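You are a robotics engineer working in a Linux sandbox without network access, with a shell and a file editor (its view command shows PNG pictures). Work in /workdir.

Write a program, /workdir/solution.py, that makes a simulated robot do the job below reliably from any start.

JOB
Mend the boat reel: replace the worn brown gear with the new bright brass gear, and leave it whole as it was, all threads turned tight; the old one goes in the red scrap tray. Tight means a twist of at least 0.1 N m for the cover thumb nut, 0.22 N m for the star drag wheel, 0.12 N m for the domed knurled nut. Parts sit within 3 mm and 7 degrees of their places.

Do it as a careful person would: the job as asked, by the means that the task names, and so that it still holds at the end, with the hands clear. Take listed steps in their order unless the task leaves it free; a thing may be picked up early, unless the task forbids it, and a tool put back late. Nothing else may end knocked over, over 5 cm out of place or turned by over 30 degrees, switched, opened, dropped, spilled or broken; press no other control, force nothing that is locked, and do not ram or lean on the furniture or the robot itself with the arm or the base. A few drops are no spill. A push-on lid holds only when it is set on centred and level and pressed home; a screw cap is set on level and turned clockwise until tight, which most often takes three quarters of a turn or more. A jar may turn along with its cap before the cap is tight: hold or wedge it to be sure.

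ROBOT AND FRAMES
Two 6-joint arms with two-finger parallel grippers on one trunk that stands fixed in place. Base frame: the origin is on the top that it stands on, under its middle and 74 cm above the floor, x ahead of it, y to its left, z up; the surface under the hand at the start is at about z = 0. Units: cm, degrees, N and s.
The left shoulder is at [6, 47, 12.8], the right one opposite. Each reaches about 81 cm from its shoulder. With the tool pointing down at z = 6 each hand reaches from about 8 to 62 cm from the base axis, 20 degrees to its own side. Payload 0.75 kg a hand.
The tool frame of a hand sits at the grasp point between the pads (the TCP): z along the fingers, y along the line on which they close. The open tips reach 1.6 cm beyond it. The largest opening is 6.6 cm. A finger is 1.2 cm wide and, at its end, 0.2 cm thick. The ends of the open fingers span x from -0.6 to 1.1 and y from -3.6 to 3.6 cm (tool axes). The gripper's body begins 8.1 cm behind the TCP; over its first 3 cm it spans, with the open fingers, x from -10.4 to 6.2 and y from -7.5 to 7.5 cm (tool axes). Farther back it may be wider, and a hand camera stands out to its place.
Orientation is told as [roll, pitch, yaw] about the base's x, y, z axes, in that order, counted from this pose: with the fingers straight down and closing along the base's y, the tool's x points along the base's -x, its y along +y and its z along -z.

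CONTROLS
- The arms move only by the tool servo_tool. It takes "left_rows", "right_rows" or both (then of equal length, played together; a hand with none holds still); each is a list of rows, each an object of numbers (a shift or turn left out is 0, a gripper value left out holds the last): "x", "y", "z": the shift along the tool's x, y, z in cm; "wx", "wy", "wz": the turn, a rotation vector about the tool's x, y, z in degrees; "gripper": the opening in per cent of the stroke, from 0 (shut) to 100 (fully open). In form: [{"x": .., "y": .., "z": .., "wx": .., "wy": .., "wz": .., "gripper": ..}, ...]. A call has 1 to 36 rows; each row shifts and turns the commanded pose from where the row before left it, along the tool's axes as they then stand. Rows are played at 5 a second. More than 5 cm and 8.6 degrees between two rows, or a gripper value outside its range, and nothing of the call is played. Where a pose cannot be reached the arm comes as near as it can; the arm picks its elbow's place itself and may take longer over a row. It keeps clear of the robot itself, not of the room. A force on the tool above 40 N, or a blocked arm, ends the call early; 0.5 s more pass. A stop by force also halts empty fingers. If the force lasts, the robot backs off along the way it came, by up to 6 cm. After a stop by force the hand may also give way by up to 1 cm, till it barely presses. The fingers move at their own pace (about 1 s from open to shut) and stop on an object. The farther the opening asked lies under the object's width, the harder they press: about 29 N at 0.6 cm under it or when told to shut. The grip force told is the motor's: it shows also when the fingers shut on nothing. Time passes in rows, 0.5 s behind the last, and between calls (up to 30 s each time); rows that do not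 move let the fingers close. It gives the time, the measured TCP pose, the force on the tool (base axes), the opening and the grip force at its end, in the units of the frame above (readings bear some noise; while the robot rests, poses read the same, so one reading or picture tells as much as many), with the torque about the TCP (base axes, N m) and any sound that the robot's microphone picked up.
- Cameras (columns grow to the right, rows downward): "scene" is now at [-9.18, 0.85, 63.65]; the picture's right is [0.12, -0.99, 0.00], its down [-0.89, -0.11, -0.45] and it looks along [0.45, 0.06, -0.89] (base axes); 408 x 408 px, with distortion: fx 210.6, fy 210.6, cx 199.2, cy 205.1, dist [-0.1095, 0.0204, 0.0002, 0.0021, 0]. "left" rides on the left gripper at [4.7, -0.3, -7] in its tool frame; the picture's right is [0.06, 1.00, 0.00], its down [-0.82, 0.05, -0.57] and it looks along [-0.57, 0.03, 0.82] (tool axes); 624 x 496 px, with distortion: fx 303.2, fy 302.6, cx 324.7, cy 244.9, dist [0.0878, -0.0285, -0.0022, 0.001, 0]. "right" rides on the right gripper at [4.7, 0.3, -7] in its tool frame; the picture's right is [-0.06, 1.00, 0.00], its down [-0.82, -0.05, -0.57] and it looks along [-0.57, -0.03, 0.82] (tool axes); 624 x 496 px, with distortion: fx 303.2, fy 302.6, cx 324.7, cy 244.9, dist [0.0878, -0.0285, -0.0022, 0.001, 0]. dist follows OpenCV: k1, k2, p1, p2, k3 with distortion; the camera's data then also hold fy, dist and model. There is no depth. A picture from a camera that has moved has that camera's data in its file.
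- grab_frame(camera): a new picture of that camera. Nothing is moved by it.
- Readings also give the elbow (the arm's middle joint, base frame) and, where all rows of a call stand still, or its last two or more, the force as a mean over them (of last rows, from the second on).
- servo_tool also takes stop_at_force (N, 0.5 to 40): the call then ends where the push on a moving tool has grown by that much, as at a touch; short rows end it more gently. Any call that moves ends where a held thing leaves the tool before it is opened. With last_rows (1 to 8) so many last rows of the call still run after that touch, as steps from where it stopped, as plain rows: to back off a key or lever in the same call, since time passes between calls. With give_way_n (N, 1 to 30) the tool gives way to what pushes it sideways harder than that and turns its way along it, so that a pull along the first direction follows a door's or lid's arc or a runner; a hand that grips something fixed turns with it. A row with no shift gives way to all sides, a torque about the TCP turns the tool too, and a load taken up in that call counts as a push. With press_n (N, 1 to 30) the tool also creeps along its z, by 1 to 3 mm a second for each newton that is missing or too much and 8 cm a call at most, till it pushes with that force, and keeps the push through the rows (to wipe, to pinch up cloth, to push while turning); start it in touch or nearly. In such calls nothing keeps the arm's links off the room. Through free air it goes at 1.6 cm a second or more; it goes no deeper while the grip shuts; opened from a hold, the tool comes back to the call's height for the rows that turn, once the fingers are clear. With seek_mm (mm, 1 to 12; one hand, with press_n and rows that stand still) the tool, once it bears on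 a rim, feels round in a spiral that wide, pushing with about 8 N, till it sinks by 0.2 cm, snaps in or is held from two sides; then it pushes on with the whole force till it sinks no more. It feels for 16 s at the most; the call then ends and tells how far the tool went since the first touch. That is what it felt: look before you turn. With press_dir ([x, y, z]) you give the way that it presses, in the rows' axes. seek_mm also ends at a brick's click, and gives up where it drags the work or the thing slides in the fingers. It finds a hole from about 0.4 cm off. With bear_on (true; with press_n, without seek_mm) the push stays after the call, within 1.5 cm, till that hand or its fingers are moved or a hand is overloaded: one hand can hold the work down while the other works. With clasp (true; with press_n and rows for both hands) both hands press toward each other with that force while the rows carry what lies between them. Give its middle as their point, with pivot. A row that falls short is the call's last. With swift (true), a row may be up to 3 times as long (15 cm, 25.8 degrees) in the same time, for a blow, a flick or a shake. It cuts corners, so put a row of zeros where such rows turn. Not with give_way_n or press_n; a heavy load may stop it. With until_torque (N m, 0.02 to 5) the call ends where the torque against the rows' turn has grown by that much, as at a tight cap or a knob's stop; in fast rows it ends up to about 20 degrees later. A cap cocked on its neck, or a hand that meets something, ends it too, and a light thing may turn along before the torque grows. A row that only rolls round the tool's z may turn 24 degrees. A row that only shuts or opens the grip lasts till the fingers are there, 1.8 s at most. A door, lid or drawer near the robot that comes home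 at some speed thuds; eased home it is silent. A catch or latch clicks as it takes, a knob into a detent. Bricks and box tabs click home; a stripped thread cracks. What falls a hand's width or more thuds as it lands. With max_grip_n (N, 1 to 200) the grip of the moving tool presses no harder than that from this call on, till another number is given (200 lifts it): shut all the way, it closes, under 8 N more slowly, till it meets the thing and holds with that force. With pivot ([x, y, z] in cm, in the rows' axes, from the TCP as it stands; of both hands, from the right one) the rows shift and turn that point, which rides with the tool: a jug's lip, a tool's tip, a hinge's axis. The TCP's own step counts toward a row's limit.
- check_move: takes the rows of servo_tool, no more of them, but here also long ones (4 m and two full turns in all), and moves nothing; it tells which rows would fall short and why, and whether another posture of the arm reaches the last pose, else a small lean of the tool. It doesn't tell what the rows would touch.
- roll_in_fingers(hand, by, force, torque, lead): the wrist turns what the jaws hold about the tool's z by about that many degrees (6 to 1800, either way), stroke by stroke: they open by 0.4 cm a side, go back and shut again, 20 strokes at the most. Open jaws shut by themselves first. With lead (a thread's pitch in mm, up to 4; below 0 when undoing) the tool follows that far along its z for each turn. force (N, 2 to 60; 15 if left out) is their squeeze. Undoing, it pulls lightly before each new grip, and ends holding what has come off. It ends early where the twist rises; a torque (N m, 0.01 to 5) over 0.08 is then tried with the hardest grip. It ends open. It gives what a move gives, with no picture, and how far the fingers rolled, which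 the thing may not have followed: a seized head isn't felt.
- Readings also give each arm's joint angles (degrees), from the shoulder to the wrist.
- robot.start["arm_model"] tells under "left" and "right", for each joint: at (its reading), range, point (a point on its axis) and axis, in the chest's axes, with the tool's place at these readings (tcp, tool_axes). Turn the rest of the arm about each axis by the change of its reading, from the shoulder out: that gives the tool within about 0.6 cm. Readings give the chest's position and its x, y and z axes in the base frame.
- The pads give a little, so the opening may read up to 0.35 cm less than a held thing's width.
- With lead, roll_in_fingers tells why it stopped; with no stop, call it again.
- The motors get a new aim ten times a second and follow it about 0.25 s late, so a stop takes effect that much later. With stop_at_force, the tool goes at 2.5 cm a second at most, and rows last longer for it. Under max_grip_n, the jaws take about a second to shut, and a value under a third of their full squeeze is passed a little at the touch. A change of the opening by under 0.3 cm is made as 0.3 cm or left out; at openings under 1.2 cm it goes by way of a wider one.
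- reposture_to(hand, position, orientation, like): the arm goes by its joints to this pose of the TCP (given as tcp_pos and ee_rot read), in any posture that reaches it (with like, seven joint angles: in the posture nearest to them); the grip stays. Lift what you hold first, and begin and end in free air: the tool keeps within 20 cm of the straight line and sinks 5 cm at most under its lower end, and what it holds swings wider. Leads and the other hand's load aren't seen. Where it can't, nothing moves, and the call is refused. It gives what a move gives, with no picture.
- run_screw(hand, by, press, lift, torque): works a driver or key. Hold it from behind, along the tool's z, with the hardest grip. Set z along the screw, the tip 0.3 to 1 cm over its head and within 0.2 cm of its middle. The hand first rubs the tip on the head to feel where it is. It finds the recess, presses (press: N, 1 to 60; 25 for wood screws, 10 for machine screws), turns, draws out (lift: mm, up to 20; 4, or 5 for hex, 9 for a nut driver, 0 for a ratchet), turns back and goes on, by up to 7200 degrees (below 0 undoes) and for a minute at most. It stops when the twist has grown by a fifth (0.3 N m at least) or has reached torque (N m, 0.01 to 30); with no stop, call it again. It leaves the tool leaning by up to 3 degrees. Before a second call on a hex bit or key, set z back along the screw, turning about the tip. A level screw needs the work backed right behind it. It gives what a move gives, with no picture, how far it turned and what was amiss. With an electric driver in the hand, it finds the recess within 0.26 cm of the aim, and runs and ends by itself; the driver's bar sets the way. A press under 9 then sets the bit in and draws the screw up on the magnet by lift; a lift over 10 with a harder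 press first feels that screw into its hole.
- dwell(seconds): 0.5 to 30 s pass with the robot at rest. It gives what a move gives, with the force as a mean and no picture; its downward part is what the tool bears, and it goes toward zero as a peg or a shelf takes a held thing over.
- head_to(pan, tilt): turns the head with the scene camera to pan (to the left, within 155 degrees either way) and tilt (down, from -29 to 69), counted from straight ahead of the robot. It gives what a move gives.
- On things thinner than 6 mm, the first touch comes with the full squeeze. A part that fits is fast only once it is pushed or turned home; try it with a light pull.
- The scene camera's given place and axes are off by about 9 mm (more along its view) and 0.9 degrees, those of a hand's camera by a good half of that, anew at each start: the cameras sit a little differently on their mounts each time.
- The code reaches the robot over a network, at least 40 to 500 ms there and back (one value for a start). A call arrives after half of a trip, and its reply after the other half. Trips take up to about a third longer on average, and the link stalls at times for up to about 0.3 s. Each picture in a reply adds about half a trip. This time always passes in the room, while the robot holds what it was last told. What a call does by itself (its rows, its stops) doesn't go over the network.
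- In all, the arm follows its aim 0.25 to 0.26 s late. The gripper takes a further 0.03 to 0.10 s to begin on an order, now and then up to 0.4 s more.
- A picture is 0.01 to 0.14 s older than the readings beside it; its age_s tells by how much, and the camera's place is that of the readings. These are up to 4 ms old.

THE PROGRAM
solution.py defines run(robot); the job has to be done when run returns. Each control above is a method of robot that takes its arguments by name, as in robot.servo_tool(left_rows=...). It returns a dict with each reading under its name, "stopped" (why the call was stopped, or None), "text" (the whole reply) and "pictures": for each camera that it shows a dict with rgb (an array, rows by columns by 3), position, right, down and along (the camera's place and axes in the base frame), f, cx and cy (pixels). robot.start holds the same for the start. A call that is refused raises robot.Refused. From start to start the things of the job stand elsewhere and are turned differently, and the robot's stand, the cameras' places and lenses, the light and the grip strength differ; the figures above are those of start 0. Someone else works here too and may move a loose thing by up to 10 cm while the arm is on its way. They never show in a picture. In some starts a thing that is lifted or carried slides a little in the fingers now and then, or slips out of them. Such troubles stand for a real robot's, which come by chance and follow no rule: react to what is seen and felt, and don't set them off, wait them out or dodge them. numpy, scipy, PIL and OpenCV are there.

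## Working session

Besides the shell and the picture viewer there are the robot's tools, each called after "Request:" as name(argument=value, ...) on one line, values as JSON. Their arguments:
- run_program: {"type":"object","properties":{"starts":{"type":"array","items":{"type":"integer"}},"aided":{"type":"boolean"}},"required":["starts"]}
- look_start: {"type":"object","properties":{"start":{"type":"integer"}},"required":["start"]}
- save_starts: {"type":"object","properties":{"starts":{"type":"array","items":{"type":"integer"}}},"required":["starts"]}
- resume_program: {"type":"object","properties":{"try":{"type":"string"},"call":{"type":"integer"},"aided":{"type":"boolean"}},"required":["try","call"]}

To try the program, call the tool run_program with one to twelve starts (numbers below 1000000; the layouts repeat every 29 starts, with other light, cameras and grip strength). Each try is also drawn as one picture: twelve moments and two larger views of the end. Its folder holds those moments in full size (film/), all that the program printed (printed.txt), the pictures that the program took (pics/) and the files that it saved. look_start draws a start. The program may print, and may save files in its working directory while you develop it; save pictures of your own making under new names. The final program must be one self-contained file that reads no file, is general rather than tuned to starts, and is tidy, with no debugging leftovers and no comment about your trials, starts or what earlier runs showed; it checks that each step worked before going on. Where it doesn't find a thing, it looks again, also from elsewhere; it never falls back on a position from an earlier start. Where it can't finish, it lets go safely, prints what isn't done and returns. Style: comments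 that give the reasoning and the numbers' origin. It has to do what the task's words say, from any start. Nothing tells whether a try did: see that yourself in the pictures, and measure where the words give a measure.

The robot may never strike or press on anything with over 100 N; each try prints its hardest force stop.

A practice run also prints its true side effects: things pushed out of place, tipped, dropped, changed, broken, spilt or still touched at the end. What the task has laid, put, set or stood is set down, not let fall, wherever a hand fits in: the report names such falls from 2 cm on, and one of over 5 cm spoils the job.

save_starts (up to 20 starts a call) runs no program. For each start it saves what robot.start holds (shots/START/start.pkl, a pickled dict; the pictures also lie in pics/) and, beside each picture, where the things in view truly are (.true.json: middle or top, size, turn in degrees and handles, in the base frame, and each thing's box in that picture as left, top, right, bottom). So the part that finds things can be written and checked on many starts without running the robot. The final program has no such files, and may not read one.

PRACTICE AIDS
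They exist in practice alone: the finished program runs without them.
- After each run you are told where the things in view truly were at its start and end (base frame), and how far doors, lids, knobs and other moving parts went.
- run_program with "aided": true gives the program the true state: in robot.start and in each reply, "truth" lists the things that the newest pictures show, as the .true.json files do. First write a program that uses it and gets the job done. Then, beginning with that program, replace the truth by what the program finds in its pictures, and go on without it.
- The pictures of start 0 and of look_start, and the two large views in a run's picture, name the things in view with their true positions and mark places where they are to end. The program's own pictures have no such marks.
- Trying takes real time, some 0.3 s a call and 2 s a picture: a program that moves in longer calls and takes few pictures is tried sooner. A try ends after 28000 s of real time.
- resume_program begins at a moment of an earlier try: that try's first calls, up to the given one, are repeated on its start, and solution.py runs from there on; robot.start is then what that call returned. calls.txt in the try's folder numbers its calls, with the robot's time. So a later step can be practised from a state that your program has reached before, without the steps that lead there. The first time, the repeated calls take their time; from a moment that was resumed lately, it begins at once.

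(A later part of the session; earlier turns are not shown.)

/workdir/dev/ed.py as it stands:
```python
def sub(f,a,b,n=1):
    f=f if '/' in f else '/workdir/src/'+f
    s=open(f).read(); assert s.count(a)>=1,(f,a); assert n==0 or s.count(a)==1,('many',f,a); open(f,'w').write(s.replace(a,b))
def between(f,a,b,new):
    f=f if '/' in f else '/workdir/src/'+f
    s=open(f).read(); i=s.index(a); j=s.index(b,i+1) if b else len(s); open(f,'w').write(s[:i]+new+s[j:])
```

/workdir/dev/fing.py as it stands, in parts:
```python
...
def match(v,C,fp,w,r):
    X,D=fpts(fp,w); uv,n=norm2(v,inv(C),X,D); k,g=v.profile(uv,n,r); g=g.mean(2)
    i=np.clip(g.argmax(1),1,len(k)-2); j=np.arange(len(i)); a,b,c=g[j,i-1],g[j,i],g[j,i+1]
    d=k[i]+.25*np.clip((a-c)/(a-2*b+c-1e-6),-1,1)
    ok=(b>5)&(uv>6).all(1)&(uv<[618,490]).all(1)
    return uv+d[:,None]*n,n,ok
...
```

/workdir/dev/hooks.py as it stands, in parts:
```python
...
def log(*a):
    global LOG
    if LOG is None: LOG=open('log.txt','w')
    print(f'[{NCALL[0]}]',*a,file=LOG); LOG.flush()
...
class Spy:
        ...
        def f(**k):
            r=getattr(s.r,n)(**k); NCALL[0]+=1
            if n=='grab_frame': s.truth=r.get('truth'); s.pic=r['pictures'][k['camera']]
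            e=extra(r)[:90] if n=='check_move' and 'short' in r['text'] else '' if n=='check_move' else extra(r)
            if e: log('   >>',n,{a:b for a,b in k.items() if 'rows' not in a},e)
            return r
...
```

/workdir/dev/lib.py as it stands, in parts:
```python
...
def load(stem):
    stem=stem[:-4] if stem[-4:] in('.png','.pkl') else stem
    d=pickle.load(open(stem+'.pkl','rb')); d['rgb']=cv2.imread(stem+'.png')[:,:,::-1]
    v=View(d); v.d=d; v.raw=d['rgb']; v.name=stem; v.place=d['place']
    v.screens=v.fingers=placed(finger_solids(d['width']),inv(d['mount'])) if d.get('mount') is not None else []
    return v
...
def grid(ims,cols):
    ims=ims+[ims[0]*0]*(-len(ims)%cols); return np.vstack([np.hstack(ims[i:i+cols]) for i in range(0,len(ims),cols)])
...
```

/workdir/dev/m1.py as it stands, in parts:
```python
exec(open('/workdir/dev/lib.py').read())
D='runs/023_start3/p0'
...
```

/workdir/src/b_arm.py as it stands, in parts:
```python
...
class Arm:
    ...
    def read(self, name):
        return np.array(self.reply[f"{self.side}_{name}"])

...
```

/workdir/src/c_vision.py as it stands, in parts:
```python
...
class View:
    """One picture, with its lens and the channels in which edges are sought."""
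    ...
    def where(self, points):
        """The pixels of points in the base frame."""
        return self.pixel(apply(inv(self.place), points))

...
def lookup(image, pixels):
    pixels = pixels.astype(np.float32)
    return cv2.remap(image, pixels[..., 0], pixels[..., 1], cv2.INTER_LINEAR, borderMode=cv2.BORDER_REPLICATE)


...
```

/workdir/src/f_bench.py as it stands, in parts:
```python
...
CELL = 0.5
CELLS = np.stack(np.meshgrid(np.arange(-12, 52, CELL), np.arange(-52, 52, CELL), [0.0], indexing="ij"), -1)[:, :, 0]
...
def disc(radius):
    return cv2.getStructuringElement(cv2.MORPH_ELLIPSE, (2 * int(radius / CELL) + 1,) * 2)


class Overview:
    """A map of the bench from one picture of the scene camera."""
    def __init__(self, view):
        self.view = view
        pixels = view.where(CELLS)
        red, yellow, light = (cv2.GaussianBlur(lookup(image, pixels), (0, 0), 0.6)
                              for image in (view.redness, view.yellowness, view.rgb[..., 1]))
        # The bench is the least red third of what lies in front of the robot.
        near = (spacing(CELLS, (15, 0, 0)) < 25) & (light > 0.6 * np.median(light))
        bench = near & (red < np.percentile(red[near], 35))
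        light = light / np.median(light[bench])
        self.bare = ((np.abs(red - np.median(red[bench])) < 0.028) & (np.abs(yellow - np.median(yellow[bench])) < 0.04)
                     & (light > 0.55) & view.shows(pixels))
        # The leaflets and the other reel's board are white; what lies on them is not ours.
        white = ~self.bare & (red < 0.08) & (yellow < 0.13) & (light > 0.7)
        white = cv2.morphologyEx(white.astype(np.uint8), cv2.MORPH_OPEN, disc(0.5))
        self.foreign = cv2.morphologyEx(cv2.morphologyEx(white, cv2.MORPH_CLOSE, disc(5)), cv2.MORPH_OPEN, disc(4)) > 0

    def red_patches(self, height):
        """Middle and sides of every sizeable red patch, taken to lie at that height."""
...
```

```bash
cd /workdir && cat dev/mont.py dev/lib.py; sed -n 213,228p runs/045_start300/log.txt | cut -c1-150; python3 - <<'EOF'
import cv2,numpy as np
d='/workdir/runs/045_start300/'
ims=[cv2.imread(d+n+'.png') for n in ('p0760','p0790','p0794','p0799')]
cv2.imwrite('/workdir/m.png',np.vstack([np.hstack(ims[:2]),np.hstack(ims[2:])]))
EOF
```

```text
import sys,cv2,numpy as np
# usage: mont.py out cols scale files...
out,cols,sc=sys.argv[1],int(sys.argv[2]),float(sys.argv[3]); fs=sys.argv[4:]
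ims=[]
for f in fs:
    im=cv2.imread(f); im=cv2.resize(im,None,fx=sc,fy=sc,interpolation=cv2.INTER_AREA if sc<1 else cv2.INTER_CUBIC)
    cv2.putText(im,f.split('/')[-1][:-4],(4,im.shape[0]-6),0,0.45,(0,255,255),1); ims.append(im)
h=max(i.shape[0] for i in ims); w=max(i.shape[1] for i in ims)
rows=(len(ims)+cols-1)//cols
M=np.zeros((rows*h,cols*w,3),np.uint8)
for k,im in enumerate(ims): M[k//cols*h:k//cols*h+im.shape[0],k%cols*w:k%cols*w+im.shape[1]]=im
cv2.imwrite(out,M)
import glob,pickle,os,sys
for f in sorted(glob.glob('/workdir/src/[a-g]_*.py')): exec(compile(open(f).read(),f,'exec'))
np.set_printoptions(precision=2,suppress=True,linewidth=200)
def load(stem):
    stem=stem[:-4] if stem[-4:] in('.png','.pkl') else stem
    d=pickle.load(open(stem+'.pkl','rb')); d['rgb']=cv2.imread(stem+'.png')[:,:,::-1]
    v=View(d); v.d=d; v.raw=d['rgb']; v.name=stem; v.place=d['place']
    v.screens=v.fingers=placed(finger_solids(d['width']),inv(d['mount'])) if d.get('mount') is not None else []
    return v
def d6(M): return np.r_[M[:3,3],np.degrees(rotvec(M))]
def draw(v,f,box=160,sc=2,label=''):
    im=cv2.resize(v.raw[...,::-1],None,fx=sc,fy=sc,interpolation=cv2.INTER_CUBIC)
    uv=v.pixel(apply(f.m,f.outline.points)); good=f.good if len(getattr(f,'good',[]))==len(uv) else np.zeros(len(uv))
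    for p,g in zip(uv,good): cv2.circle(im,tuple(np.round((p+.5)*sc-.5).astype(int).tolist()),1,(0,255,0) if g else (255,0,255),-1)
    c=np.round(((uv.min(0)+uv.max(0))/2 if len(uv) else v.centre)*sc).astype(int); b=box; im=np.pad(im,((b,b),(b,b),(0,0)))[c[1]:c[1]+2*b,c[0]:c[0]+2*b].copy()
    cv2.putText(im,f"{v.name[-4:]} {f.quality:.2f} {label}",(4,2*b-6),0,.45,(0,255,255),1); return im
def grid(ims,cols):
    ims=ims+[ims[0]*0]*(-len(ims)%cols); return np.vstack([np.hstack(ims[i:i+cols]) for i in range(0,len(ims),cols)])
def bundle(obs,model,p,sig={},radii=(6,4,3,2,2,2),minq=.3):
    "obs: dicts v,m,exp,doubt,screens"
    p=dict(p); p0=dict(p); K=[k for k in p if sig.get(k,.2)>0]
    for r in radii:
        H=np.diag([1/sig.get(k,.2)**2 for k in K]); g=H@np.array([p[k]-p0[k] for k in K])
        S=model(p); dE=[np.vstack([s.samples for s in model({**p,k:p[k]+1e-3})])[:,:3] for k in K]
        for o in obs:
            v=o['v']; f=o['f']=Fit(v,o['m'],S,o['screens'],o['exp'],o['doubt'],radii=(r,r)); M=o['m']=f.m
            if f.quality<minq*(r<4) or len(f.outline.points)<12: continue
            X=f.outline.points; tg,n,w=f.outline.matches(M,r); uv=v.pixel(apply(M,X)); e=((uv-tg)*n).sum(1); W=.25*w/(1+(e/(.4*r))**2)**2
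            Jp=np.stack([((v.pixel(apply(M@from_six(d*1e-4),X))-uv)*n).sum(1)*1e4 for d in np.eye(6)],1)
            Jm=np.stack([((v.pixel(apply(M,d[f.outline.index]))-uv)*n).sum(1)*1e3 for d in dE],1)
            P=np.diag(np.r_[o['doubt'][:3],np.radians(o['doubt'][3:])]**-2.)
            rhs=Jp.T@(W[:,None]*np.c_[Jm,e]); rhs[:,-1]+=P@to_six(inv(o['exp'])@M)
            A=np.linalg.solve(Jp.T@(W[:,None]*Jp)+P,rhs); B=Jm.T@(W[:,None]*(np.c_[Jm,e]-Jp@A))
            H+=B[:,:-1]; g+=B[:,-1]
        for k,d in zip(K,np.linalg.solve(H,g)): p[k]-=d
    print(len(obs),'q',np.mean([o['f'].quality for o in obs]).round(2),'dict('+','.join(f'{k}={v:.2f}' for k,v in p.items())+')')
    return p
[756] STEP mount far thumb nut
[758] easiest 4.5 0 0
[760] onbench p0760 far thumb nut 0.36 [21.89 29.33  0.68] lean 0 TRUE [22.0, 29.0, 0.7] y16 t0 [19.9, 3.8, 11.3] y102 t0
[761] easiest 8.9 30 -31
[763] onbench p0763 far thumb nut 0.36 [21.91 29.41  0.71] lean 0 TRUE [22.0, 29.0, 0.7] y16 t0 [19.9, 3.8, 11.3] y102 t0
[764] easiest 8.7 30 -32
[773] picked far thumb nut 1.86 [ 0.02 -0.    0.08  0.17  0.17  0.1 ] skew 30
[774] spot far thumb nut [27.5 29.5  0. ] 1.5910868067548414
[775] easiest 0.4 30 -44
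[777] inhand p0777 far thumb nut 0.86 [-0.03  0.02 -0.02 -0.1  -0.08  0.  ]
[785] blocked 11 0.15 -0.15
[789] laid far thumb nut [27.53 29.29  0.06 -1.31  0.46 95.8 ]
[790] onbench p0790 far thumb nut 0.44 [27.65 29.04  1.03] lean 90 TRUE [27.6, 29.0, 0.7] y13 t0 [19.9, 3.8, 11.3] y102 t0
[792] easiest 4.2 0 0
[794] onbench p0794 far thumb nut 0.36 [27.57 29.21  0.67] lean 0 TRUE [27.6, 29.0, 0.7] y13 t0 [19.9, 3.8, 11.3] y102 t0
[794] TROUBLE the far thumb nut is not where it was
```

View /workdir/m.png

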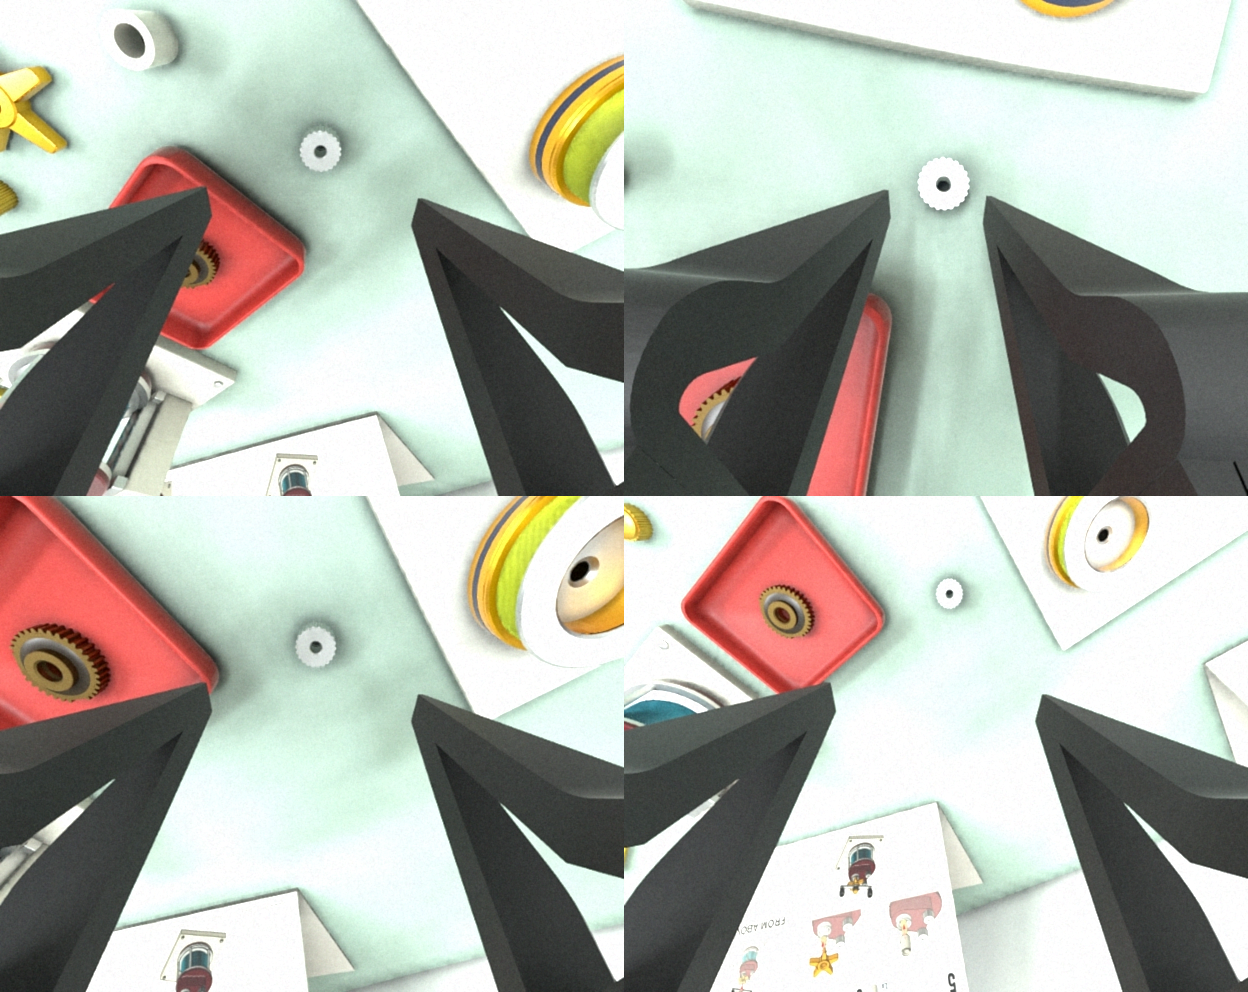

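```bash
cd /workdir && cat > dev/t_foreign.py <<'EOF'
exec(open('/workdir/dev/lib.py').read())
import json
def scene(f):
    d=json.load(open(f[:-4]+'.json')); d['rgb']=cv2.imread(f)[:,:,::-1]; return View(d)
ims=[]
for d in sys.argv[1:]:
    fs=sorted(glob.glob(f'runs/{d}/pics/*_scene.png')); f=fs[min(3,len(fs)-1)]
    v=scene(f); o=Overview(v); im=lookup(v.rgb,v.where(CELLS))[...,::-1].astype(np.uint8); im=cv2.resize(im,None,fx=2,fy=2)
    cs=cv2.findContours(cv2.resize(o.foreign.astype(np.uint8),None,fx=2,fy=2),cv2.RETR_LIST,cv2.CHAIN_APPROX_NONE)[0]; cv2.drawContours(im,cs,-1,(255,0,255),1)
    im=im[::-1,::-1].copy(); cv2.putText(im,d,(4,12),0,.45,(0,0,255),1); ims.append(im)
cv2.imwrite('m.png',grid(ims,3))
EOF
python3 dev/t_foreign.py 045_start300 045_start318 045_start315 045_start301 044_start1005 042_start2
```

```text
Traceback (most recent call last):
  File "/workdir/dev/t_foreign.py", line 7, in <module>
    fs=sorted(glob.glob(f'runs/{d}/pics/*_scene.png')); f=fs[min(3,len(fs)-1)]
                                                          ~~^^^^^^^^^^^^^^^^^^
IndexError: list index out of range
```

View /workdir/m.png

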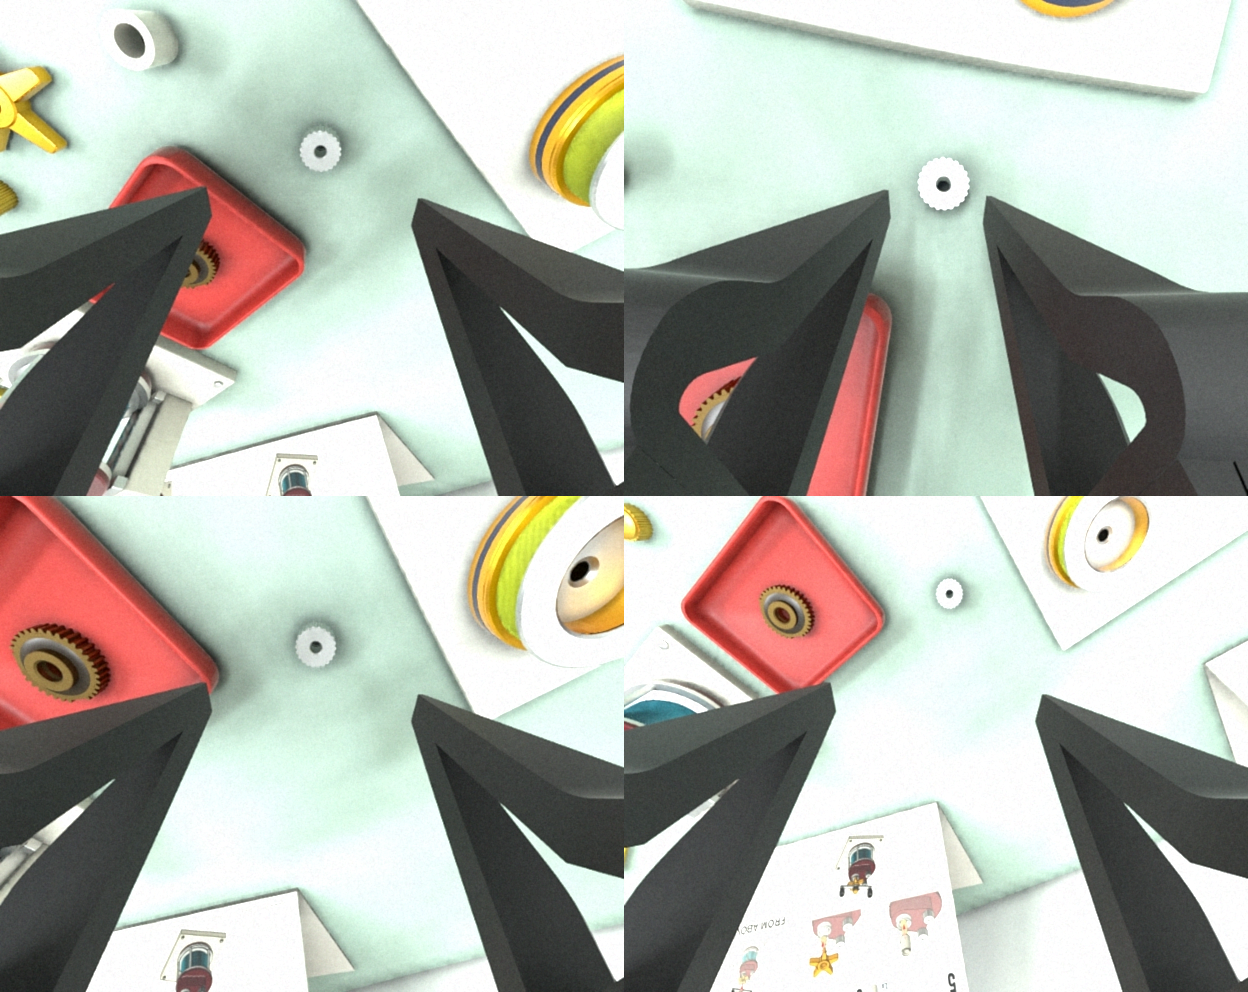

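```bash
cd /workdir && for d in runs/04[2-5]*; do echo -n "$d:$(ls $d/pics | grep -c 'scene.png') "; done; cat > dev/t_foreign.py <<'EOF'
exec(open('/workdir/dev/lib.py').read())
import json
def scene(f):
    d=json.load(open(f[:-4]+'.json')); d['rgb']=cv2.imread(f)[:,:,::-1]; return View(d)
ims=[]
for f in sys.argv[1:]:
    v=scene(f); o=Overview(v); im=lookup(v.rgb,v.where(CELLS))[...,::-1].astype(np.uint8); im=cv2.resize(im,None,fx=2,fy=2)
    cs=cv2.findContours(cv2.resize(o.foreign.astype(np.uint8),None,fx=2,fy=2),cv2.RETR_LIST,cv2.CHAIN_APPROX_NONE)[0]; cv2.drawContours(im,cs,-1,(255,0,255),1)
    im=im[::-1,::-1].copy(); cv2.putText(im,f[5:18],(4,12),0,.45,(0,0,255),1); ims.append(im)
cv2.imwrite('m.png',grid(ims,3))
EOF
echo; ls runs/045_start300/pics/*scene.png runs/044_start1003/pics/*scene.png; ls runs/045_start300/film | head -30
```

```text
runs/042_start15:0 runs/042_start18:0 runs/042_start2:0 runs/042_start21:0 runs/042_start22:0 runs/042_start23:0 runs/042_start26:0 runs/042_start8:0 runs/043_start28:5 runs/044_start1001:4 runs/044_start1002:4 runs/044_start1003:6 runs/044_start1004:4 runs/044_start1005:4 runs/044_start1006:4 runs/045_start1003:6 runs/045_start291:4 runs/045_start294:4 runs/045_start295:4 runs/045_start300:22 runs/045_start301:4 runs/045_start304:6 runs/045_start315:4 runs/045_start318:4 
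runs/044_start1003/pics/000_scene.png
runs/044_start1003/pics/005_scene.png
runs/044_start1003/pics/515_scene.png
runs/044_start1003/pics/564_scene.png
runs/044_start1003/pics/566_scene.png
runs/044_start1003/pics/568_scene.png
runs/045_start300/pics/000_scene.png
runs/045_start300/pics/005_scene.png
runs/045_start300/pics/1015_scene.png
runs/045_start300/pics/1017_scene.png
runs/045_start300/pics/1035_scene.png
runs/045_start300/pics/1037_scene.png
runs/045_start300/pics/1039_scene.png
runs/045_start300/pics/527_scene.png
runs/045_start300/pics/576_scene.png
runs/045_start300/pics/866_scene.png
runs/045_start300/pics/868_scene.png
runs/045_start300/pics/870_scene.png
runs/045_start300/pics/892_scene.png
runs/045_start300/pics/917_scene.png
runs/045_start300/pics/919_scene.png
runs/045_start300/pics/921_scene.png
runs/045_start300/pics/939_scene.png
runs/045_start300/pics/941_scene.png
runs/045_start300/pics/943_scene.png
runs/045_start300/pics/967_scene.png
runs/045_start300/pics/969_scene.png
runs/045_start300/pics/997_scene.png
00_0s.png
01_73s.png
02_161s.png
03_415s.png
04_708s.png
05_937s.png
06_1255s.png
07_1450s.png
08_1602s.png
09_1806s.png
10_1954s.png
11_2073s.pngls: cannot access 'runs/042_start15/pics': No such file or directory
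ls: cannot access 'runs/042_start18/pics': No such file or directory
ls: cannot access 'runs/042_start2/pics': No such file or directory
ls: cannot access 'runs/042_start21/pics': No such file or directory
ls: cannot access 'runs/042_start22/pics': No such file or directory
ls: cannot access 'runs/042_start23/pics': No such file or directory
ls: cannot access 'runs/042_start26/pics': No such file or directory
ls: cannot access 'runs/042_start8/pics': No such file or directory
```

```bash
cd /workdir && F="runs/045_start300/pics/576_scene.png $(for d in 045_start318 045_start315 045_start301 044_start1005 044_start1003; do ls runs/$d/pics/*scene.png | tail -1; done)"; python3 dev/t_foreign.py $F; cp m.png m2.png; cat > /tmp/e4.py <<'EOF'
exec(open('/workdir/dev/ed.py').read())
sub('f_bench.py','''        # The leaflets and the other reel's board are white; what lies on them is not ours.
''','''        # The leaflets and the other reel's board are white, and unlike any of our parts they
        # cover over 40 square cm. What lies on them is not ours.
''')
sub('f_bench.py','''disc(0.5))
''','''disc(0.5))
        _, patches, sizes, _ = cv2.connectedComponentsWithStats(white)
        white[sizes[patches, cv2.CC_STAT_AREA] * CELL ** 2 < 40] = 0
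''')
EOF
python3 /tmp/e4.py; python3 dev/t_foreign.py $F; python3 -c "
import cv2,numpy as np
cv2.imwrite('m.png',np.vstack([cv2.imread('m2.png'),cv2.imread('m.png')]))"
```

```text
(no output)
```

View /workdir/m.png

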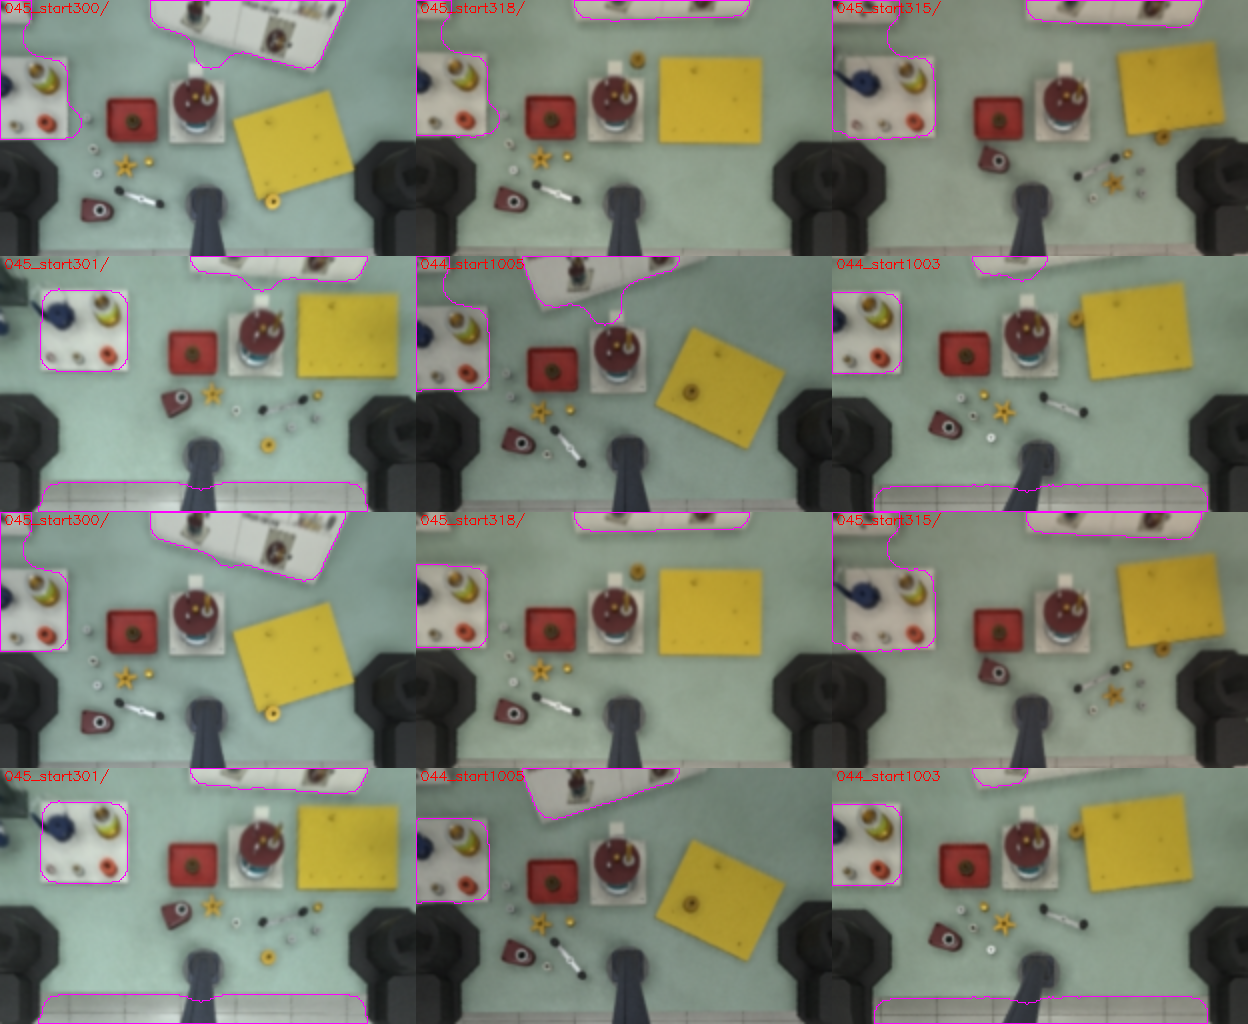

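```bash
cd /workdir && cat dev/t_locate.py; for r in 045_start315 045_start1003 045_start318 045_start291 045_start301; do echo == $r; grep -B7 -A6 TROUBLE runs/$r/log.txt | cut -c1-170; done
```

```text
exec(open('/workdir/dev/lib.py').read())
import re,time
from multiprocessing import Pool
cv2.setNumThreads(1)
KEYS={'domed nut':'domed','handle':'twin','star drag wheel':'star','spacer sleeve':'sleeve','far thumb nut':'thumb','near thumb nut':'thumb','cover':'case','worn gear':'worn','new gear':'bright'}
def one(a):
    d,pic,name,xy=a; part={p.name:p for p in reel_parts()}[name]; v=load(d+'/'+pic); reel=v.d['reel']
    T=[t for t in v.d['truth'] or [] if 'centre' in t and KEYS[name] in t['name']]
    t=min(T,key=lambda t:spacing(np.array(t['centre']),np.r_[xy,0]),default=None)
    real=t is not None and spacing(np.array(t['centre']),np.r_[xy,0])<3
    if real and t['tilt']>45: xy=np.array(t['centre'][:2])
    part.tumbled=(not real) or t['tilt']>45 or TUMBLE
    part.pose=resting(part,[*xy,0.4],upright(yaw=t['yaw']+90 if real else 0))
    ledges=placed(FRAME,reel); v.screens=v.screens+placed(ledges,inv(v.place)); t0=time.time()
    f=locate(v,part,3,ledges); m=v.place@f.m; c=apply(m,part.middle)
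    return d[5:],pic,name,real,f.quality,f.tint,f.evidence,spacing(c,np.r_[xy,0]),lean_of(m),t['tilt'] if real else -1,time.time()-t0
TUMBLE='-t' in sys.argv
A=[]
for run in sys.argv[1:]:
  for d in sorted(glob.glob(f'runs/{run}')):
    for l in open(d+'/log.txt'):
        m=re.match(r'\[\d+\] onbench (p\d+) (.*?) [\d.]+ \[\s*(\S+)\s+(\S+)',l)
        if m and os.path.exists(f'{d}/{m[1]}.pkl'): A.append((d,m[1],m[2],np.array([float(m[3]),float(m[4])])))
R=Pool(os.cpu_count()).map(one,A,4); pickle.dump(R,open('/tmp/R.pkl','wb'))
for name in KEYS:
    r=np.array([x[4:7]+x[-1:] for x in R if x[2]==name and x[3] and 'start2'!=x[0][4:]])
    if len(r): print(name,len(r),'q',np.percentile(r[:,0],[2,50]),'tint',np.percentile(r[:,1],[2,50]),'ev',np.percentile(r[:,2],[2,50]),'t',r[:,3].max().round(1))
n=0
for x in R:
    alike=x[2] in('spacer sleeve','star drag wheel'); dl=abs(wrap(x[8]-x[9],180 if alike else 360))
    if not x[3] and x[4]>.45 or x[3] and (x[6]<.42 or x[7]>2 or dl>9):
        n+=1
        if n<60: print(x[0],x[1],x[2][:9],'real' if x[3] else 'FALSE','q%.2f t%.2f e%.2f d%.1f L%.0f/%d'%x[4:10])
== 045_start315
[529] CHECKPOINT 8 t 749.3
[529] STEP mount new gear
[532] search new gear scene [(0.63, array([ 15.22, -32.59,   0.41]), 0)] TRUE [16.4, -33.0, 1.2] y-104 t13
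[534] easiest 4.1 0 0
[536] onbench p0536 new gear 0.59 [ 15.8  -33.89   1.22] lean 13 TRUE [16.4, -33.0, 1.2] y-105 t13
[537] easiest 11.2 13 1
[539] onbench p0539 new gear 0.04 [ 15.87 -32.62   0.74] lean 0 TRUE [11.7, -30.2, 0.8] y-98 t0
[539] TROUBLE the new gear is not where it was
[544] search new gear p0544 [(0.77, array([ 11.17, -31.21,   0.41]), 0)] TRUE [11.7, -30.2, 0.8] y-98 t0
[546] easiest 4.2 0 0
[548] onbench p0548 new gear 0.68 [ 11.24 -30.96   0.74] lean 0 TRUE [11.7, -30.2, 0.8] y-98 t0
[549] easiest 13.4 30 47
[551] onbench p0551 new gear 0.65 [ 11.32 -30.92   0.78] lean 0 TRUE [11.7, -30.2, 0.8] y-98 t0
[552] easiest 14.0 0 22
--
[1062] blocked 17 0.54 -3.76
[1063] lowered spacer sleeve [ 0.47  0.8   3.87 -0.12 -0.41  5.1 ] [ -6.1 -14.5  -4.2] 
[1068] inhand p1068 spacer sleeve 0.69 [-0.02 -0.04  0.07  0.46 -0.18  0.05]
[1068] reel p1068 0.89 [ 0.04 -0.01  0.02 -0.    0.03  0.12]
[1074] over spacer sleeve [ 0.   -0.06  5.45]
[1081] blocked 16 0.42 -3.85
[1082] lowered spacer sleeve [ 0.34  1.01  3.84 -0.11  0.28  4.93] [ -5.4 -15.8  -4.8] 
[1082] TROUBLE the spacer sleeve does not go onto its pin
[1083] spot spacer sleeve [ -1.5 -24.    0. ] 1.3
[1084] easiest 0.0 16 0
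[1086] inhand p1086 spacer sleeve 0.32 [ 0.03 -0.09 -0.61 -1.88 -0.45 -0.06]
[1096] laid spacer sleeve [ -1.36 -24.11  -0.14  -0.06  -0.02  48.17]
[1097] onbench p1097 spacer sleeve 0.48 [ -0.85 -26.05   1.26] lean 0 TRUE [-0.6, -25.6, 1.2] y-39 t0
[1099] easiest 4.0 0 0
== 045_start1003
[1130] easiest 4.2 0 0
[1132] onbench p1132 domed nut 0.5 [17.57 14.47  0.74] lean 0 TRUE [16.7, 13.6, 0.8] y-74 t0
[1133] easiest 0.2 0 -13
[1135] onbench p1135 domed nut 0.58 [17.55 14.49  0.75] lean 0 TRUE [16.7, 13.6, 0.8] y-74 t0
[1136] easiest 0.1 0 -13
[1145] picked domed nut 1.96 [-0.14  0.05 -0.04 -0.38 -1.73  0.  ] skew -2
[1147]    >> servo_tool {} heard: thud | stopped in row 8 (left hand): the held thing left the tool; the commanded pose is now the measured one
[1147] TROUBLE the left arm was stopped on its way (stopped in row 8 (left hand): the held thing left the tool; the commanded pose is now the measured one)
[1151] search domed nut p1151 [(0.46, array([26.01,  1.68, 14.6 ]), 90)] TRUE [15.3, 24.6, 0.8] y-168 t0
[1154] search domed nut p1154 [(0.84, array([15.88, 25.18,  0.46]), 0)] TRUE [15.3, 24.6, 0.8] y-168 t0
[1156] easiest 4.8 0 0
[1158] onbench p1158 domed nut 0.51 [15.94 25.4   0.76] lean 0 TRUE [15.3, 24.6, 0.8] y-168 t0
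[1159] easiest 1.1 0 -101
[1161] onbench p1161 domed nut 0.54 [16.04 25.39  0.83] lean 0 TRUE [15.3, 24.6, 0.8] y-168 t0
== 045_start318
[1058] onpin p1058 star drag wheel 0.87 [-0.   -0.    0.01  0.37  0.21  3.87] TRUE [22.1, -0.1, 13.2] y58 t0
[1058] CHECKPOINT 14 t 1695.2
[1058] STEP mount handle
[1060] easiest 4.2 0 0
[1062] onbench p1062 handle 0.67 [ 2.54 16.31  1.65] lean 0 TRUE [3.0, 16.2, 1.7] y-111 t0
[1063] easiest 0.1 0 -14
[1065] onbench p1065 handle 0.01 [ 1.61 15.    1.67] lean 0 TRUE [-4.0, 22.0, 1.7] y-111 t0
[1065] TROUBLE the handle is not where it was
[1070] search handle p1070 [(0.41, array([-4.33, 21.67,  0.4 ]), 0)] TRUE [-4.0, 22.0, 1.7] y-111 t0
[1073] search handle p1073 [(0.63, array([-4.42, 22.14,  0.4 ]), 0)] TRUE [-4.0, 22.0, 1.7] y-111 t0
[1075] easiest 4.8 0 0
[1077] onbench p1077 handle 0.69 [-4.37 22.14  1.65] lean 0 TRUE [-4.0, 22.0, 1.7] y-111 t0
[1078] easiest 16.0 0 1
[1080] onbench p1080 handle 0.74 [-4.44 22.14  1.71] lean 0 TRUE [-4.0, 22.0, 1.7] y-111 t0
== 045_start291
[533] onbench p0533 worn gear 0.81 [17.84  7.42  0.7 ] lean 0 TRUE [17.6, 7.6, 0.8] y-149 t0
[534] easiest 1.1 0 75
[536] onbench p0536 worn gear 0.78 [17.76  7.45  0.75] lean 0 TRUE [17.6, 7.6, 0.8] y-149 t0
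[537] easiest 0.7 0 75
[549] picked worn gear 3.66 [-0.    0.05 -0.11  0.08 -0.09 -0.06] skew 0
[551] easiest 14.7 0 60
[552]    >> servo_tool {} stopped in row 2 (left hand): the held thing left the tool; the commanded pose is now the measured one
[552] TROUBLE the left arm was stopped on its way (stopped in row 2 (left hand): the held thing left the tool; the commanded pose is now the measured one)
[556] search worn gear p0556 [(0.94, array([17.78,  7.7 ,  0.41]), 0)] TRUE [17.5, 7.8, 0.8] y-147 t0
[558] easiest 4.0 0 0
[560] onbench p0560 worn gear 0.82 [17.71  7.66  0.71] lean 0 TRUE [17.5, 7.8, 0.8] y-147 t0
[561] easiest 1.0 0 -72
[563] onbench p0563 worn gear 0.76 [17.66  7.65  0.7 ] lean 0 TRUE [17.5, 7.8, 0.8] y-147 t0
[564] easiest 0.7 0 -70
== 045_start301
[942] turn star drag wheel -290 21 {'until_torque': 0.08} Tz 0.04 w 5.47 [0.04 0.47 1.64] 
[945] onpin p0945 star drag wheel 0.87 [-0.    0.05 -0.02 -0.29  0.97 26.61] TRUE [27.2, -15.3, 13.2] y9 t0
[950]    >> servo_tool {'until_torque': 0.08} stopped in row 4 (right hand): the torque grew by the amount asked; the commanded pose is now the measured one
[950] turn star drag wheel -20 1 {'until_torque': 0.08} Tz -0.11 w 5.47 [ 0.49 -0.03  1.65] 
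[953] onpin p0953 star drag wheel 0.89 [ 0.01  0.01  0.02 -0.39 -0.33  7.13] TRUE [27.2, -15.3, 13.2] y-11 t0
[956]    >> servo_tool {'until_torque': 0.396} stopped in row 19 (right hand): the held thing left the tool; the commanded pose is now the measured one
[956] turn star drag wheel -37 -36 {'until_torque': 0.396} Tz -0.06 w 2.86 [-0.18 -0.26  1.7 ] 
[958] TROUBLE the fingers did not get hold of the star drag wheel
[963] reel p0963 0.68 [-0.05  0.02  0.09 -0.14 -0.15 -0.05]
[963] onpin p0963 star drag wheel 0.85 [ 0.01  0.01 -0.03 -0.11  0.21  6.51] TRUE [27.2, -15.4, 13.2] y-12 t0
[978] onpin p0978 star drag wheel 0.86 [ 0.01  0.04 -0.16 -0.17  0.73  6.38] TRUE [27.2, -15.4, 13.2] y-12 t0
[985]    >> servo_tool {'until_torque': 0.08} stopped in row 3 (right hand): the torque grew by the amount asked; the commanded pose is now the measured one
[985] turn star drag wheel -3 -39 {'until_torque': 0.08} Tz -0.18 w 5.47 [ 0.36 -0.02  1.48] 
[988] onpin p0988 star drag wheel 0.94 [ 0.03  0.01 -0.09 -0.1   0.01  3.55] TRUE [27.2, -15.4, 13.2] y-15 t0
```

```bash
cd /workdir && awk '/STEP mount spacer/,/STEP mount star/' runs/045_start315/log.txt | cut -c1-140 | grep -v " reel p" | head -64; awk '/STEP mount star/,/STEP mount handle/' runs/045_start301/log.txt | tail -9 | cut -c1-150
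```

```text
[894] STEP mount spacer sleeve
[896] easiest 4.2 0 0
[898] onbench p0898 spacer sleeve 0.65 [  1.17 -15.48   1.26] lean 0 TRUE [1.2, -15.0, 1.2] y-57 t0
[899] easiest 0.1 0 -7
[901] onbench p0901 spacer sleeve 0.62 [  1.13 -15.57   1.25] lean 0 TRUE [1.2, -15.0, 1.2] y-57 t0
[902] easiest 0.1 0 -6
[914] picked spacer sleeve 1.65 [ 0.08 -0.06 -0.02  0.31  0.75 -0.03] skew 1
[917] inhand p0917 spacer sleeve 0.62 [ 0.04 -0.    0.    0.13 -0.4  -0.01]
[926] over spacer sleeve [-0.04  0.04  5.59]
[944] blocked 17 0.53 -1.06
[945] lowered spacer sleeve [-0.04 -0.    1.04  1.5  -0.52  5.14] [-5.4 -7.5 -4.9] 
[957] inhand p0957 spacer sleeve 0.65 [ 0.06  0.1  -0.03  1.98 -0.69 -0.02]
[959] over spacer sleeve [-0.02 -0.03  5.69]
[978] blocked 15 0.54 -1.05
[979] lowered spacer sleeve [-0.02  0.04  1.04  1.41 -0.75  5.09] [-3.2 -8.1 -5. ] 
[991] inhand p0991 spacer sleeve 0.6 [ 0.01  0.18  0.09  4.68 -0.6   0.12]
[995] over spacer sleeve [0.1  0.05 5.64]
[1008] blocked 18 0.52 -2.84
[1009] lowered spacer sleeve [ 0.1   0.35  2.76 -0.31  0.03  5.06] [ -9.  -26.1   4.5] 
[1017] inhand p1017 spacer sleeve 0.57 [ 0.17  0.11 -0.16  2.06 -3.59 -0.01]
[1024] over spacer sleeve [-0.14  0.04  5.51]
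[1038] blocked 18 0.49 -2.61
[1039] lowered spacer sleeve [ 0.17  0.37  2.56 -0.37  0.03  5.38] [ -9.  -23.7 -11.4] 
[1047] inhand p1047 spacer sleeve 0.66 [ 0.03  0.03  0.05  3.46 -2.14  0.18]
[1052] over spacer sleeve [-0.01  0.12  5.52]
[1062] blocked 17 0.54 -3.76
[1063] lowered spacer sleeve [ 0.47  0.8   3.87 -0.12 -0.41  5.1 ] [ -6.1 -14.5  -4.2] 
[1068] inhand p1068 spacer sleeve 0.69 [-0.02 -0.04  0.07  0.46 -0.18  0.05]
[1074] over spacer sleeve [ 0.   -0.06  5.45]
[1081] blocked 16 0.42 -3.85
[1082] lowered spacer sleeve [ 0.34  1.01  3.84 -0.11  0.28  4.93] [ -5.4 -15.8  -4.8] 
[1082] TROUBLE the spacer sleeve does not go onto its pin
[1083] spot spacer sleeve [ -1.5 -24.    0. ] 1.3
[1084] easiest 0.0 16 0
[1086] inhand p1086 spacer sleeve 0.32 [ 0.03 -0.09 -0.61 -1.88 -0.45 -0.06]
[1096] laid spacer sleeve [ -1.36 -24.11  -0.14  -0.06  -0.02  48.17]
[1097] onbench p1097 spacer sleeve 0.48 [ -0.85 -26.05   1.26] lean 0 TRUE [-0.6, -25.6, 1.2] y-39 t0
[1099] easiest 4.0 0 0
[1101] onbench p1101 spacer sleeve 0.65 [ -0.79 -26.01   1.19] lean 0 TRUE [-0.6, -25.6, 1.2] y-39 t0
[1102] easiest 0.1 0 1
[1104] onbench p1104 spacer sleeve 0.62 [ -0.84 -26.08   1.22] lean 0 TRUE [-0.6, -25.6, 1.2] y-39 t0
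[1105] easiest 0.1 0 16
[1116] picked spacer sleeve 1.63 [ 0.08 -0.07 -0.1  -0.02  0.05  0.01] skew 0
[1119] inhand p1119 spacer sleeve 0.74 [ 0.03 -0.01 -0.04 -0.04  0.11  0.01]
[1124] over spacer sleeve [-0.05 -0.04  5.36]
[1143] lowered spacer sleeve [ -0.05   0.03   0.     0.89  -0.22 -10.21] [ 4.1  9.1 11.3] 
[1147] onpin p1147 spacer sleeve 0.59 [-0.   -0.    0.09  0.65 -0.22  0.17] TRUE [22.0, -10.3, 11.5] y-99 t0
[1147] CHECKPOINT 13 t 1477.7
[1147] STEP mount star drag wheel
[988] onpin p0988 star drag wheel 0.94 [ 0.03  0.01 -0.09 -0.1   0.01  3.55] TRUE [27.2, -15.4, 13.2] y-15 t0
[997]    >> servo_tool {'until_torque': 0.396} stopped in row 10 (right hand): the torque grew by the amount asked; the commanded pose is now the meas
[997] turn star drag wheel -15 -54 {'until_torque': 0.396} Tz -0.06 w 5.47 [-0.05 -0.36  1.49] 
[1000]    >> servo_tool {'until_torque': 0.396} stopped in row 4 (right hand): the torque grew by the amount asked; the commanded pose is now the meas
[1000] turn star drag wheel -2 -56 {'until_torque': 0.396} Tz -0.28 w 5.47 [-0.05 -0.37  1.49] 
[1003] reel p1003 0.85 [ 0.01  0.01 -0.11  0.08  0.02 -0.02]
[1003] onpin p1003 star drag wheel 0.86 [  0.01   0.01  -0.04  -0.24   0.06 -11.4 ] TRUE [27.2, -15.4, 13.2] y-30 t0
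[1003] CHECKPOINT 14 t 1446.8
[1003] STEP mount handle
```

```bash
cd /workdir && python3 - <<'EOF'
import glob,re,collections
C=collections.defaultdict(list)
for f in sorted(glob.glob('runs/0[34]*/log.txt')):
    seq=collections.defaultdict(list)
    for l in open(f):
        m=re.match(r'\[(\d+)\] lowered (.*?) \[\s*(\S+)\s+(\S+)\s+(\S+)',l)
        if m: seq[m[2]].append(float(m[5]))
    for k,v in seq.items(): C[k].append((f[5:-8],v))
for k,L in C.items():
    import numpy as np
    one=[v[0] for _,v in L if len(v)==1]
    print(k,len(L),'first-go z',np.percentile(one,[0,50,100]).round(2),'multi:',[(d,v) for d,v in L if len(v)>1])
EOF
grep -h "lowered spacer" runs/04[25]*/log.txt | cut -c1-100 | head -30
```

```text
new gear 39 first-go z [-0.09  0.02  0.27] multi: [('031_start28', [4.06, 5.21, -0.2]), ('031_start5', [5.64, 0.58, 0.44, 0.24]), ('031_start7', [5.12, 5.42, 0.09]), ('042_start8', [5.08, 0.1]), ('045_start1003', [0.65, 0.18])]
cover 39 first-go z [-0.14  0.    0.21] multi: [('042_start22', [0.56, 0.04])]
near thumb nut 38 first-go z [0.47 0.56 0.64] multi: []
far thumb nut 37 first-go z [0.38 0.55 0.65] multi: [('032_start20', [0.56, 0.6]), ('042_start18', [0.68, 0.56])]
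spacer sleeve 37 first-go z [-0.13  0.    0.25] multi: [('042_start15', [0.55, 0.01]), ('045_start291', [0.99, 0.96, -0.03]), ('045_start315', [1.04, 1.04, 2.76, 2.56, 3.87, 3.84, 0.0])]
star drag wheel 42 first-go z [0.16 0.38 0.5 ] multi: []
handle 33 first-go z [-0.04  0.08  0.41] multi: [('030_start0', [0.36, 0.25]), ('031_start5', [0.48, 0.29]), ('031_start7', [0.49, 0.05]), ('032_start17', [1.07, 0.18]), ('032_start28', [0.75, 1.66, 1.6, 0.14]), ('042_start2', [0.55, 0.04]), ('042_start22', [0.88, 0.08]), ('042_start8', [0.69, 0.11]), ('045_start295', [0.55, 0.17])]
domed nut 33 first-go z [0.52 0.64 0.77] multi: [('031_start10', [1.39, 1.43, 0.04]), ('031_start28', [1.41, 1.43, 0.55]), ('031_start7', [0.79, 0.79, 0.75]), ('032_start17', [0.93, 0.8, 0.95, 0.75]), ('042_start26', [0.58, 0.54])]
[954] lowered spacer sleeve [-0.08  0.02  0.55 -0.14  0.03  5.03] [-6.1 13.4 -6.8] 
[987] lowered spacer sleeve [-0.04  0.01  0.01  0.05  0.12  4.98] [  4.  -13.4  14.9] 
[932] lowered spacer sleeve [ 0.05  0.04  0.05  1.16 -0.76  0.02] [ 5.5 10.8 12.1] 
[884] lowered spacer sleeve [-0.03  0.12 -0.1   0.91 -0.48  0.24] [1.9 7.1 4.3] 
[928] lowered spacer sleeve [  0.01   0.08   0.02   0.49  -0.12 -10.13] [2.5 3.5 3.8] 
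[910] lowered spacer sleeve [  -0.08    0.02    0.      0.17    0.85 -110.01] [  4.6 -13.4  11.3] 
[1134] lowered spacer sleeve [-0.03  0.   -0.09  0.62 -0.08 20.31] [  6.7 -16.8  10. ] 
[920] lowered spacer sleeve [ -0.02  -0.01   0.01  -0.64  -0.37 -19.9 ] [  7.5 -12.8   8. ] 
[921] lowered spacer sleeve [ -0.01   0.04   0.12  -0.34  -0.16 -40.09] [-2.9  7.7 -5.7] 
[947] lowered spacer sleeve [ 0.06  0.01  0.   -0.59 -0.2  -4.91] [  8.2 -14.5  12.7] 
[951] lowered spacer sleeve [  0.     0.03   0.99   1.03  -0.37 -10.01] [ 5.7  9.  10.1] 
[985] lowered spacer sleeve [ 0.01  0.05  0.96  0.95 -0.38 -9.93] [-0.5 -2.3  2.3] 
[1021] lowered spacer sleeve [ 0.04  0.03 -0.03  0.3  -0.13 -9.56] [ -6.8 -11.8   2.5] 
[923] lowered spacer sleeve [-0.03  0.03 -0.03  0.17 -0.09 -0.01] [4.2 7.2 4.2] 
[860] lowered spacer sleeve [-0.06  0.07  0.    1.14  0.48 -5.01] [  9.6 -20.    6.5] 
[846] lowered spacer sleeve [-0.    0.09 -0.13  0.36 -0.39 10.09] [ 3.4  5.  10.2] 
[929] lowered spacer sleeve [ 0.12  0.04  0.    0.84 -0.73  0.14] [ -5.9 -10.1   8.1] 
[945] lowered spacer sleeve [-0.04 -0.    1.04  1.5  -0.52  5.14] [-5.4 -7.5 -4.9] 
[979] lowered spacer sleeve [-0.02  0.04  1.04  1.41 -0.75  5.09] [-3.2 -8.1 -5. ] 
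[1009] lowered spacer sleeve [ 0.1   0.35  2.76 -0.31  0.03  5.06] [ -9.  -26.1   4.5] 
[1039] lowered spacer sleeve [ 0.17  0.37  2.56 -0.37  0.03  5.38] [ -9.  -23.7 -11.4] 
[1063] lowered spacer sleeve [ 0.47  0.8   3.87 -0.12 -0.41  5.1 ] [ -6.1 -14.5  -4.2] 
[1082] lowered spacer sleeve [ 0.34  1.01  3.84 -0.11  0.28  4.93] [ -5.4 -15.8  -4.8] 
[1143] lowered spacer sleeve [ -0.05   0.03   0.     0.89  -0.22 -10.21] [ 4.1  9.1 11.3] 
[943] lowered spacer sleeve [  0.01  -0.04   0.01  -0.06  -0.34 -85.03] [  6.  -15.8  10.4] 
```

```bash
cd /workdir && python3 - <<'EOF'
import cv2,numpy as np
d='/workdir/runs/045_start315/'
ims=[cv2.imread(d+n+'.png')[90:340,200:450].copy() for n in ('p0917','p0957','p0991','p1017','p1047','p1068','p1086','p1119')]
cv2.imwrite('/workdir/m.png',np.vstack([np.hstack(ims[:4]),np.hstack(ims[4:])]))
import pickle
for n in ('p0917','p0957','p0991','p1017','p1047','p1068','p1086','p1119'):
    p=pickle.load(open(d+n+'.pkl','rb')); print(n,p['width'],[(t['name'][:10],t['centre'],t['tilt']) for t in p['truth'] if 'centre' in t and ('sleeve' in t['name'] or 'case' in t['name'])], np.degrees(np.arccos(-p['tool'][2,2])).round(1))
EOF
```

```text
p0917 1.65 [('gear case ', [21.9, -9.1, 9.9], 0), ('white spac', [21.9, -10.0, 18.0], 1)] 1.0
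p0957 1.65 [('gear case ', [22.0, -9.1, 9.9], 0), ('white spac', [22.0, -10.2, 17.5], 4)] 0.6
p0991 1.65 [('gear case ', [22.0, -9.1, 9.9], 0), ('white spac', [22.1, -10.3, 17.7], 9)] 3.2
p1017 1.65 [('gear case ', [22.0, -9.1, 9.9], 0), ('white spac', [22.0, -10.3, 17.8], 6)] 7.9
p1047 1.65 [('gear case ', [22.0, -9.1, 9.9], 0), ('white spac', [22.0, -10.5, 17.8], 6)] 10.7
p1068 1.65 [('gear case ', [22.0, -9.1, 9.9], 0), ('white spac', [21.8, -10.7, 18.0], 2)] 15.2
p1086 1.65 [('gear case ', [22.0, -9.1, 9.9], 0), ('white spac', [-0.7, -24.2, 10.2], 16)] 0.8
p1119 1.63 [('gear case ', [22.0, -9.1, 9.9], 0), ('white spac', [21.5, -9.7, 18.0], 1)] 1.3
```

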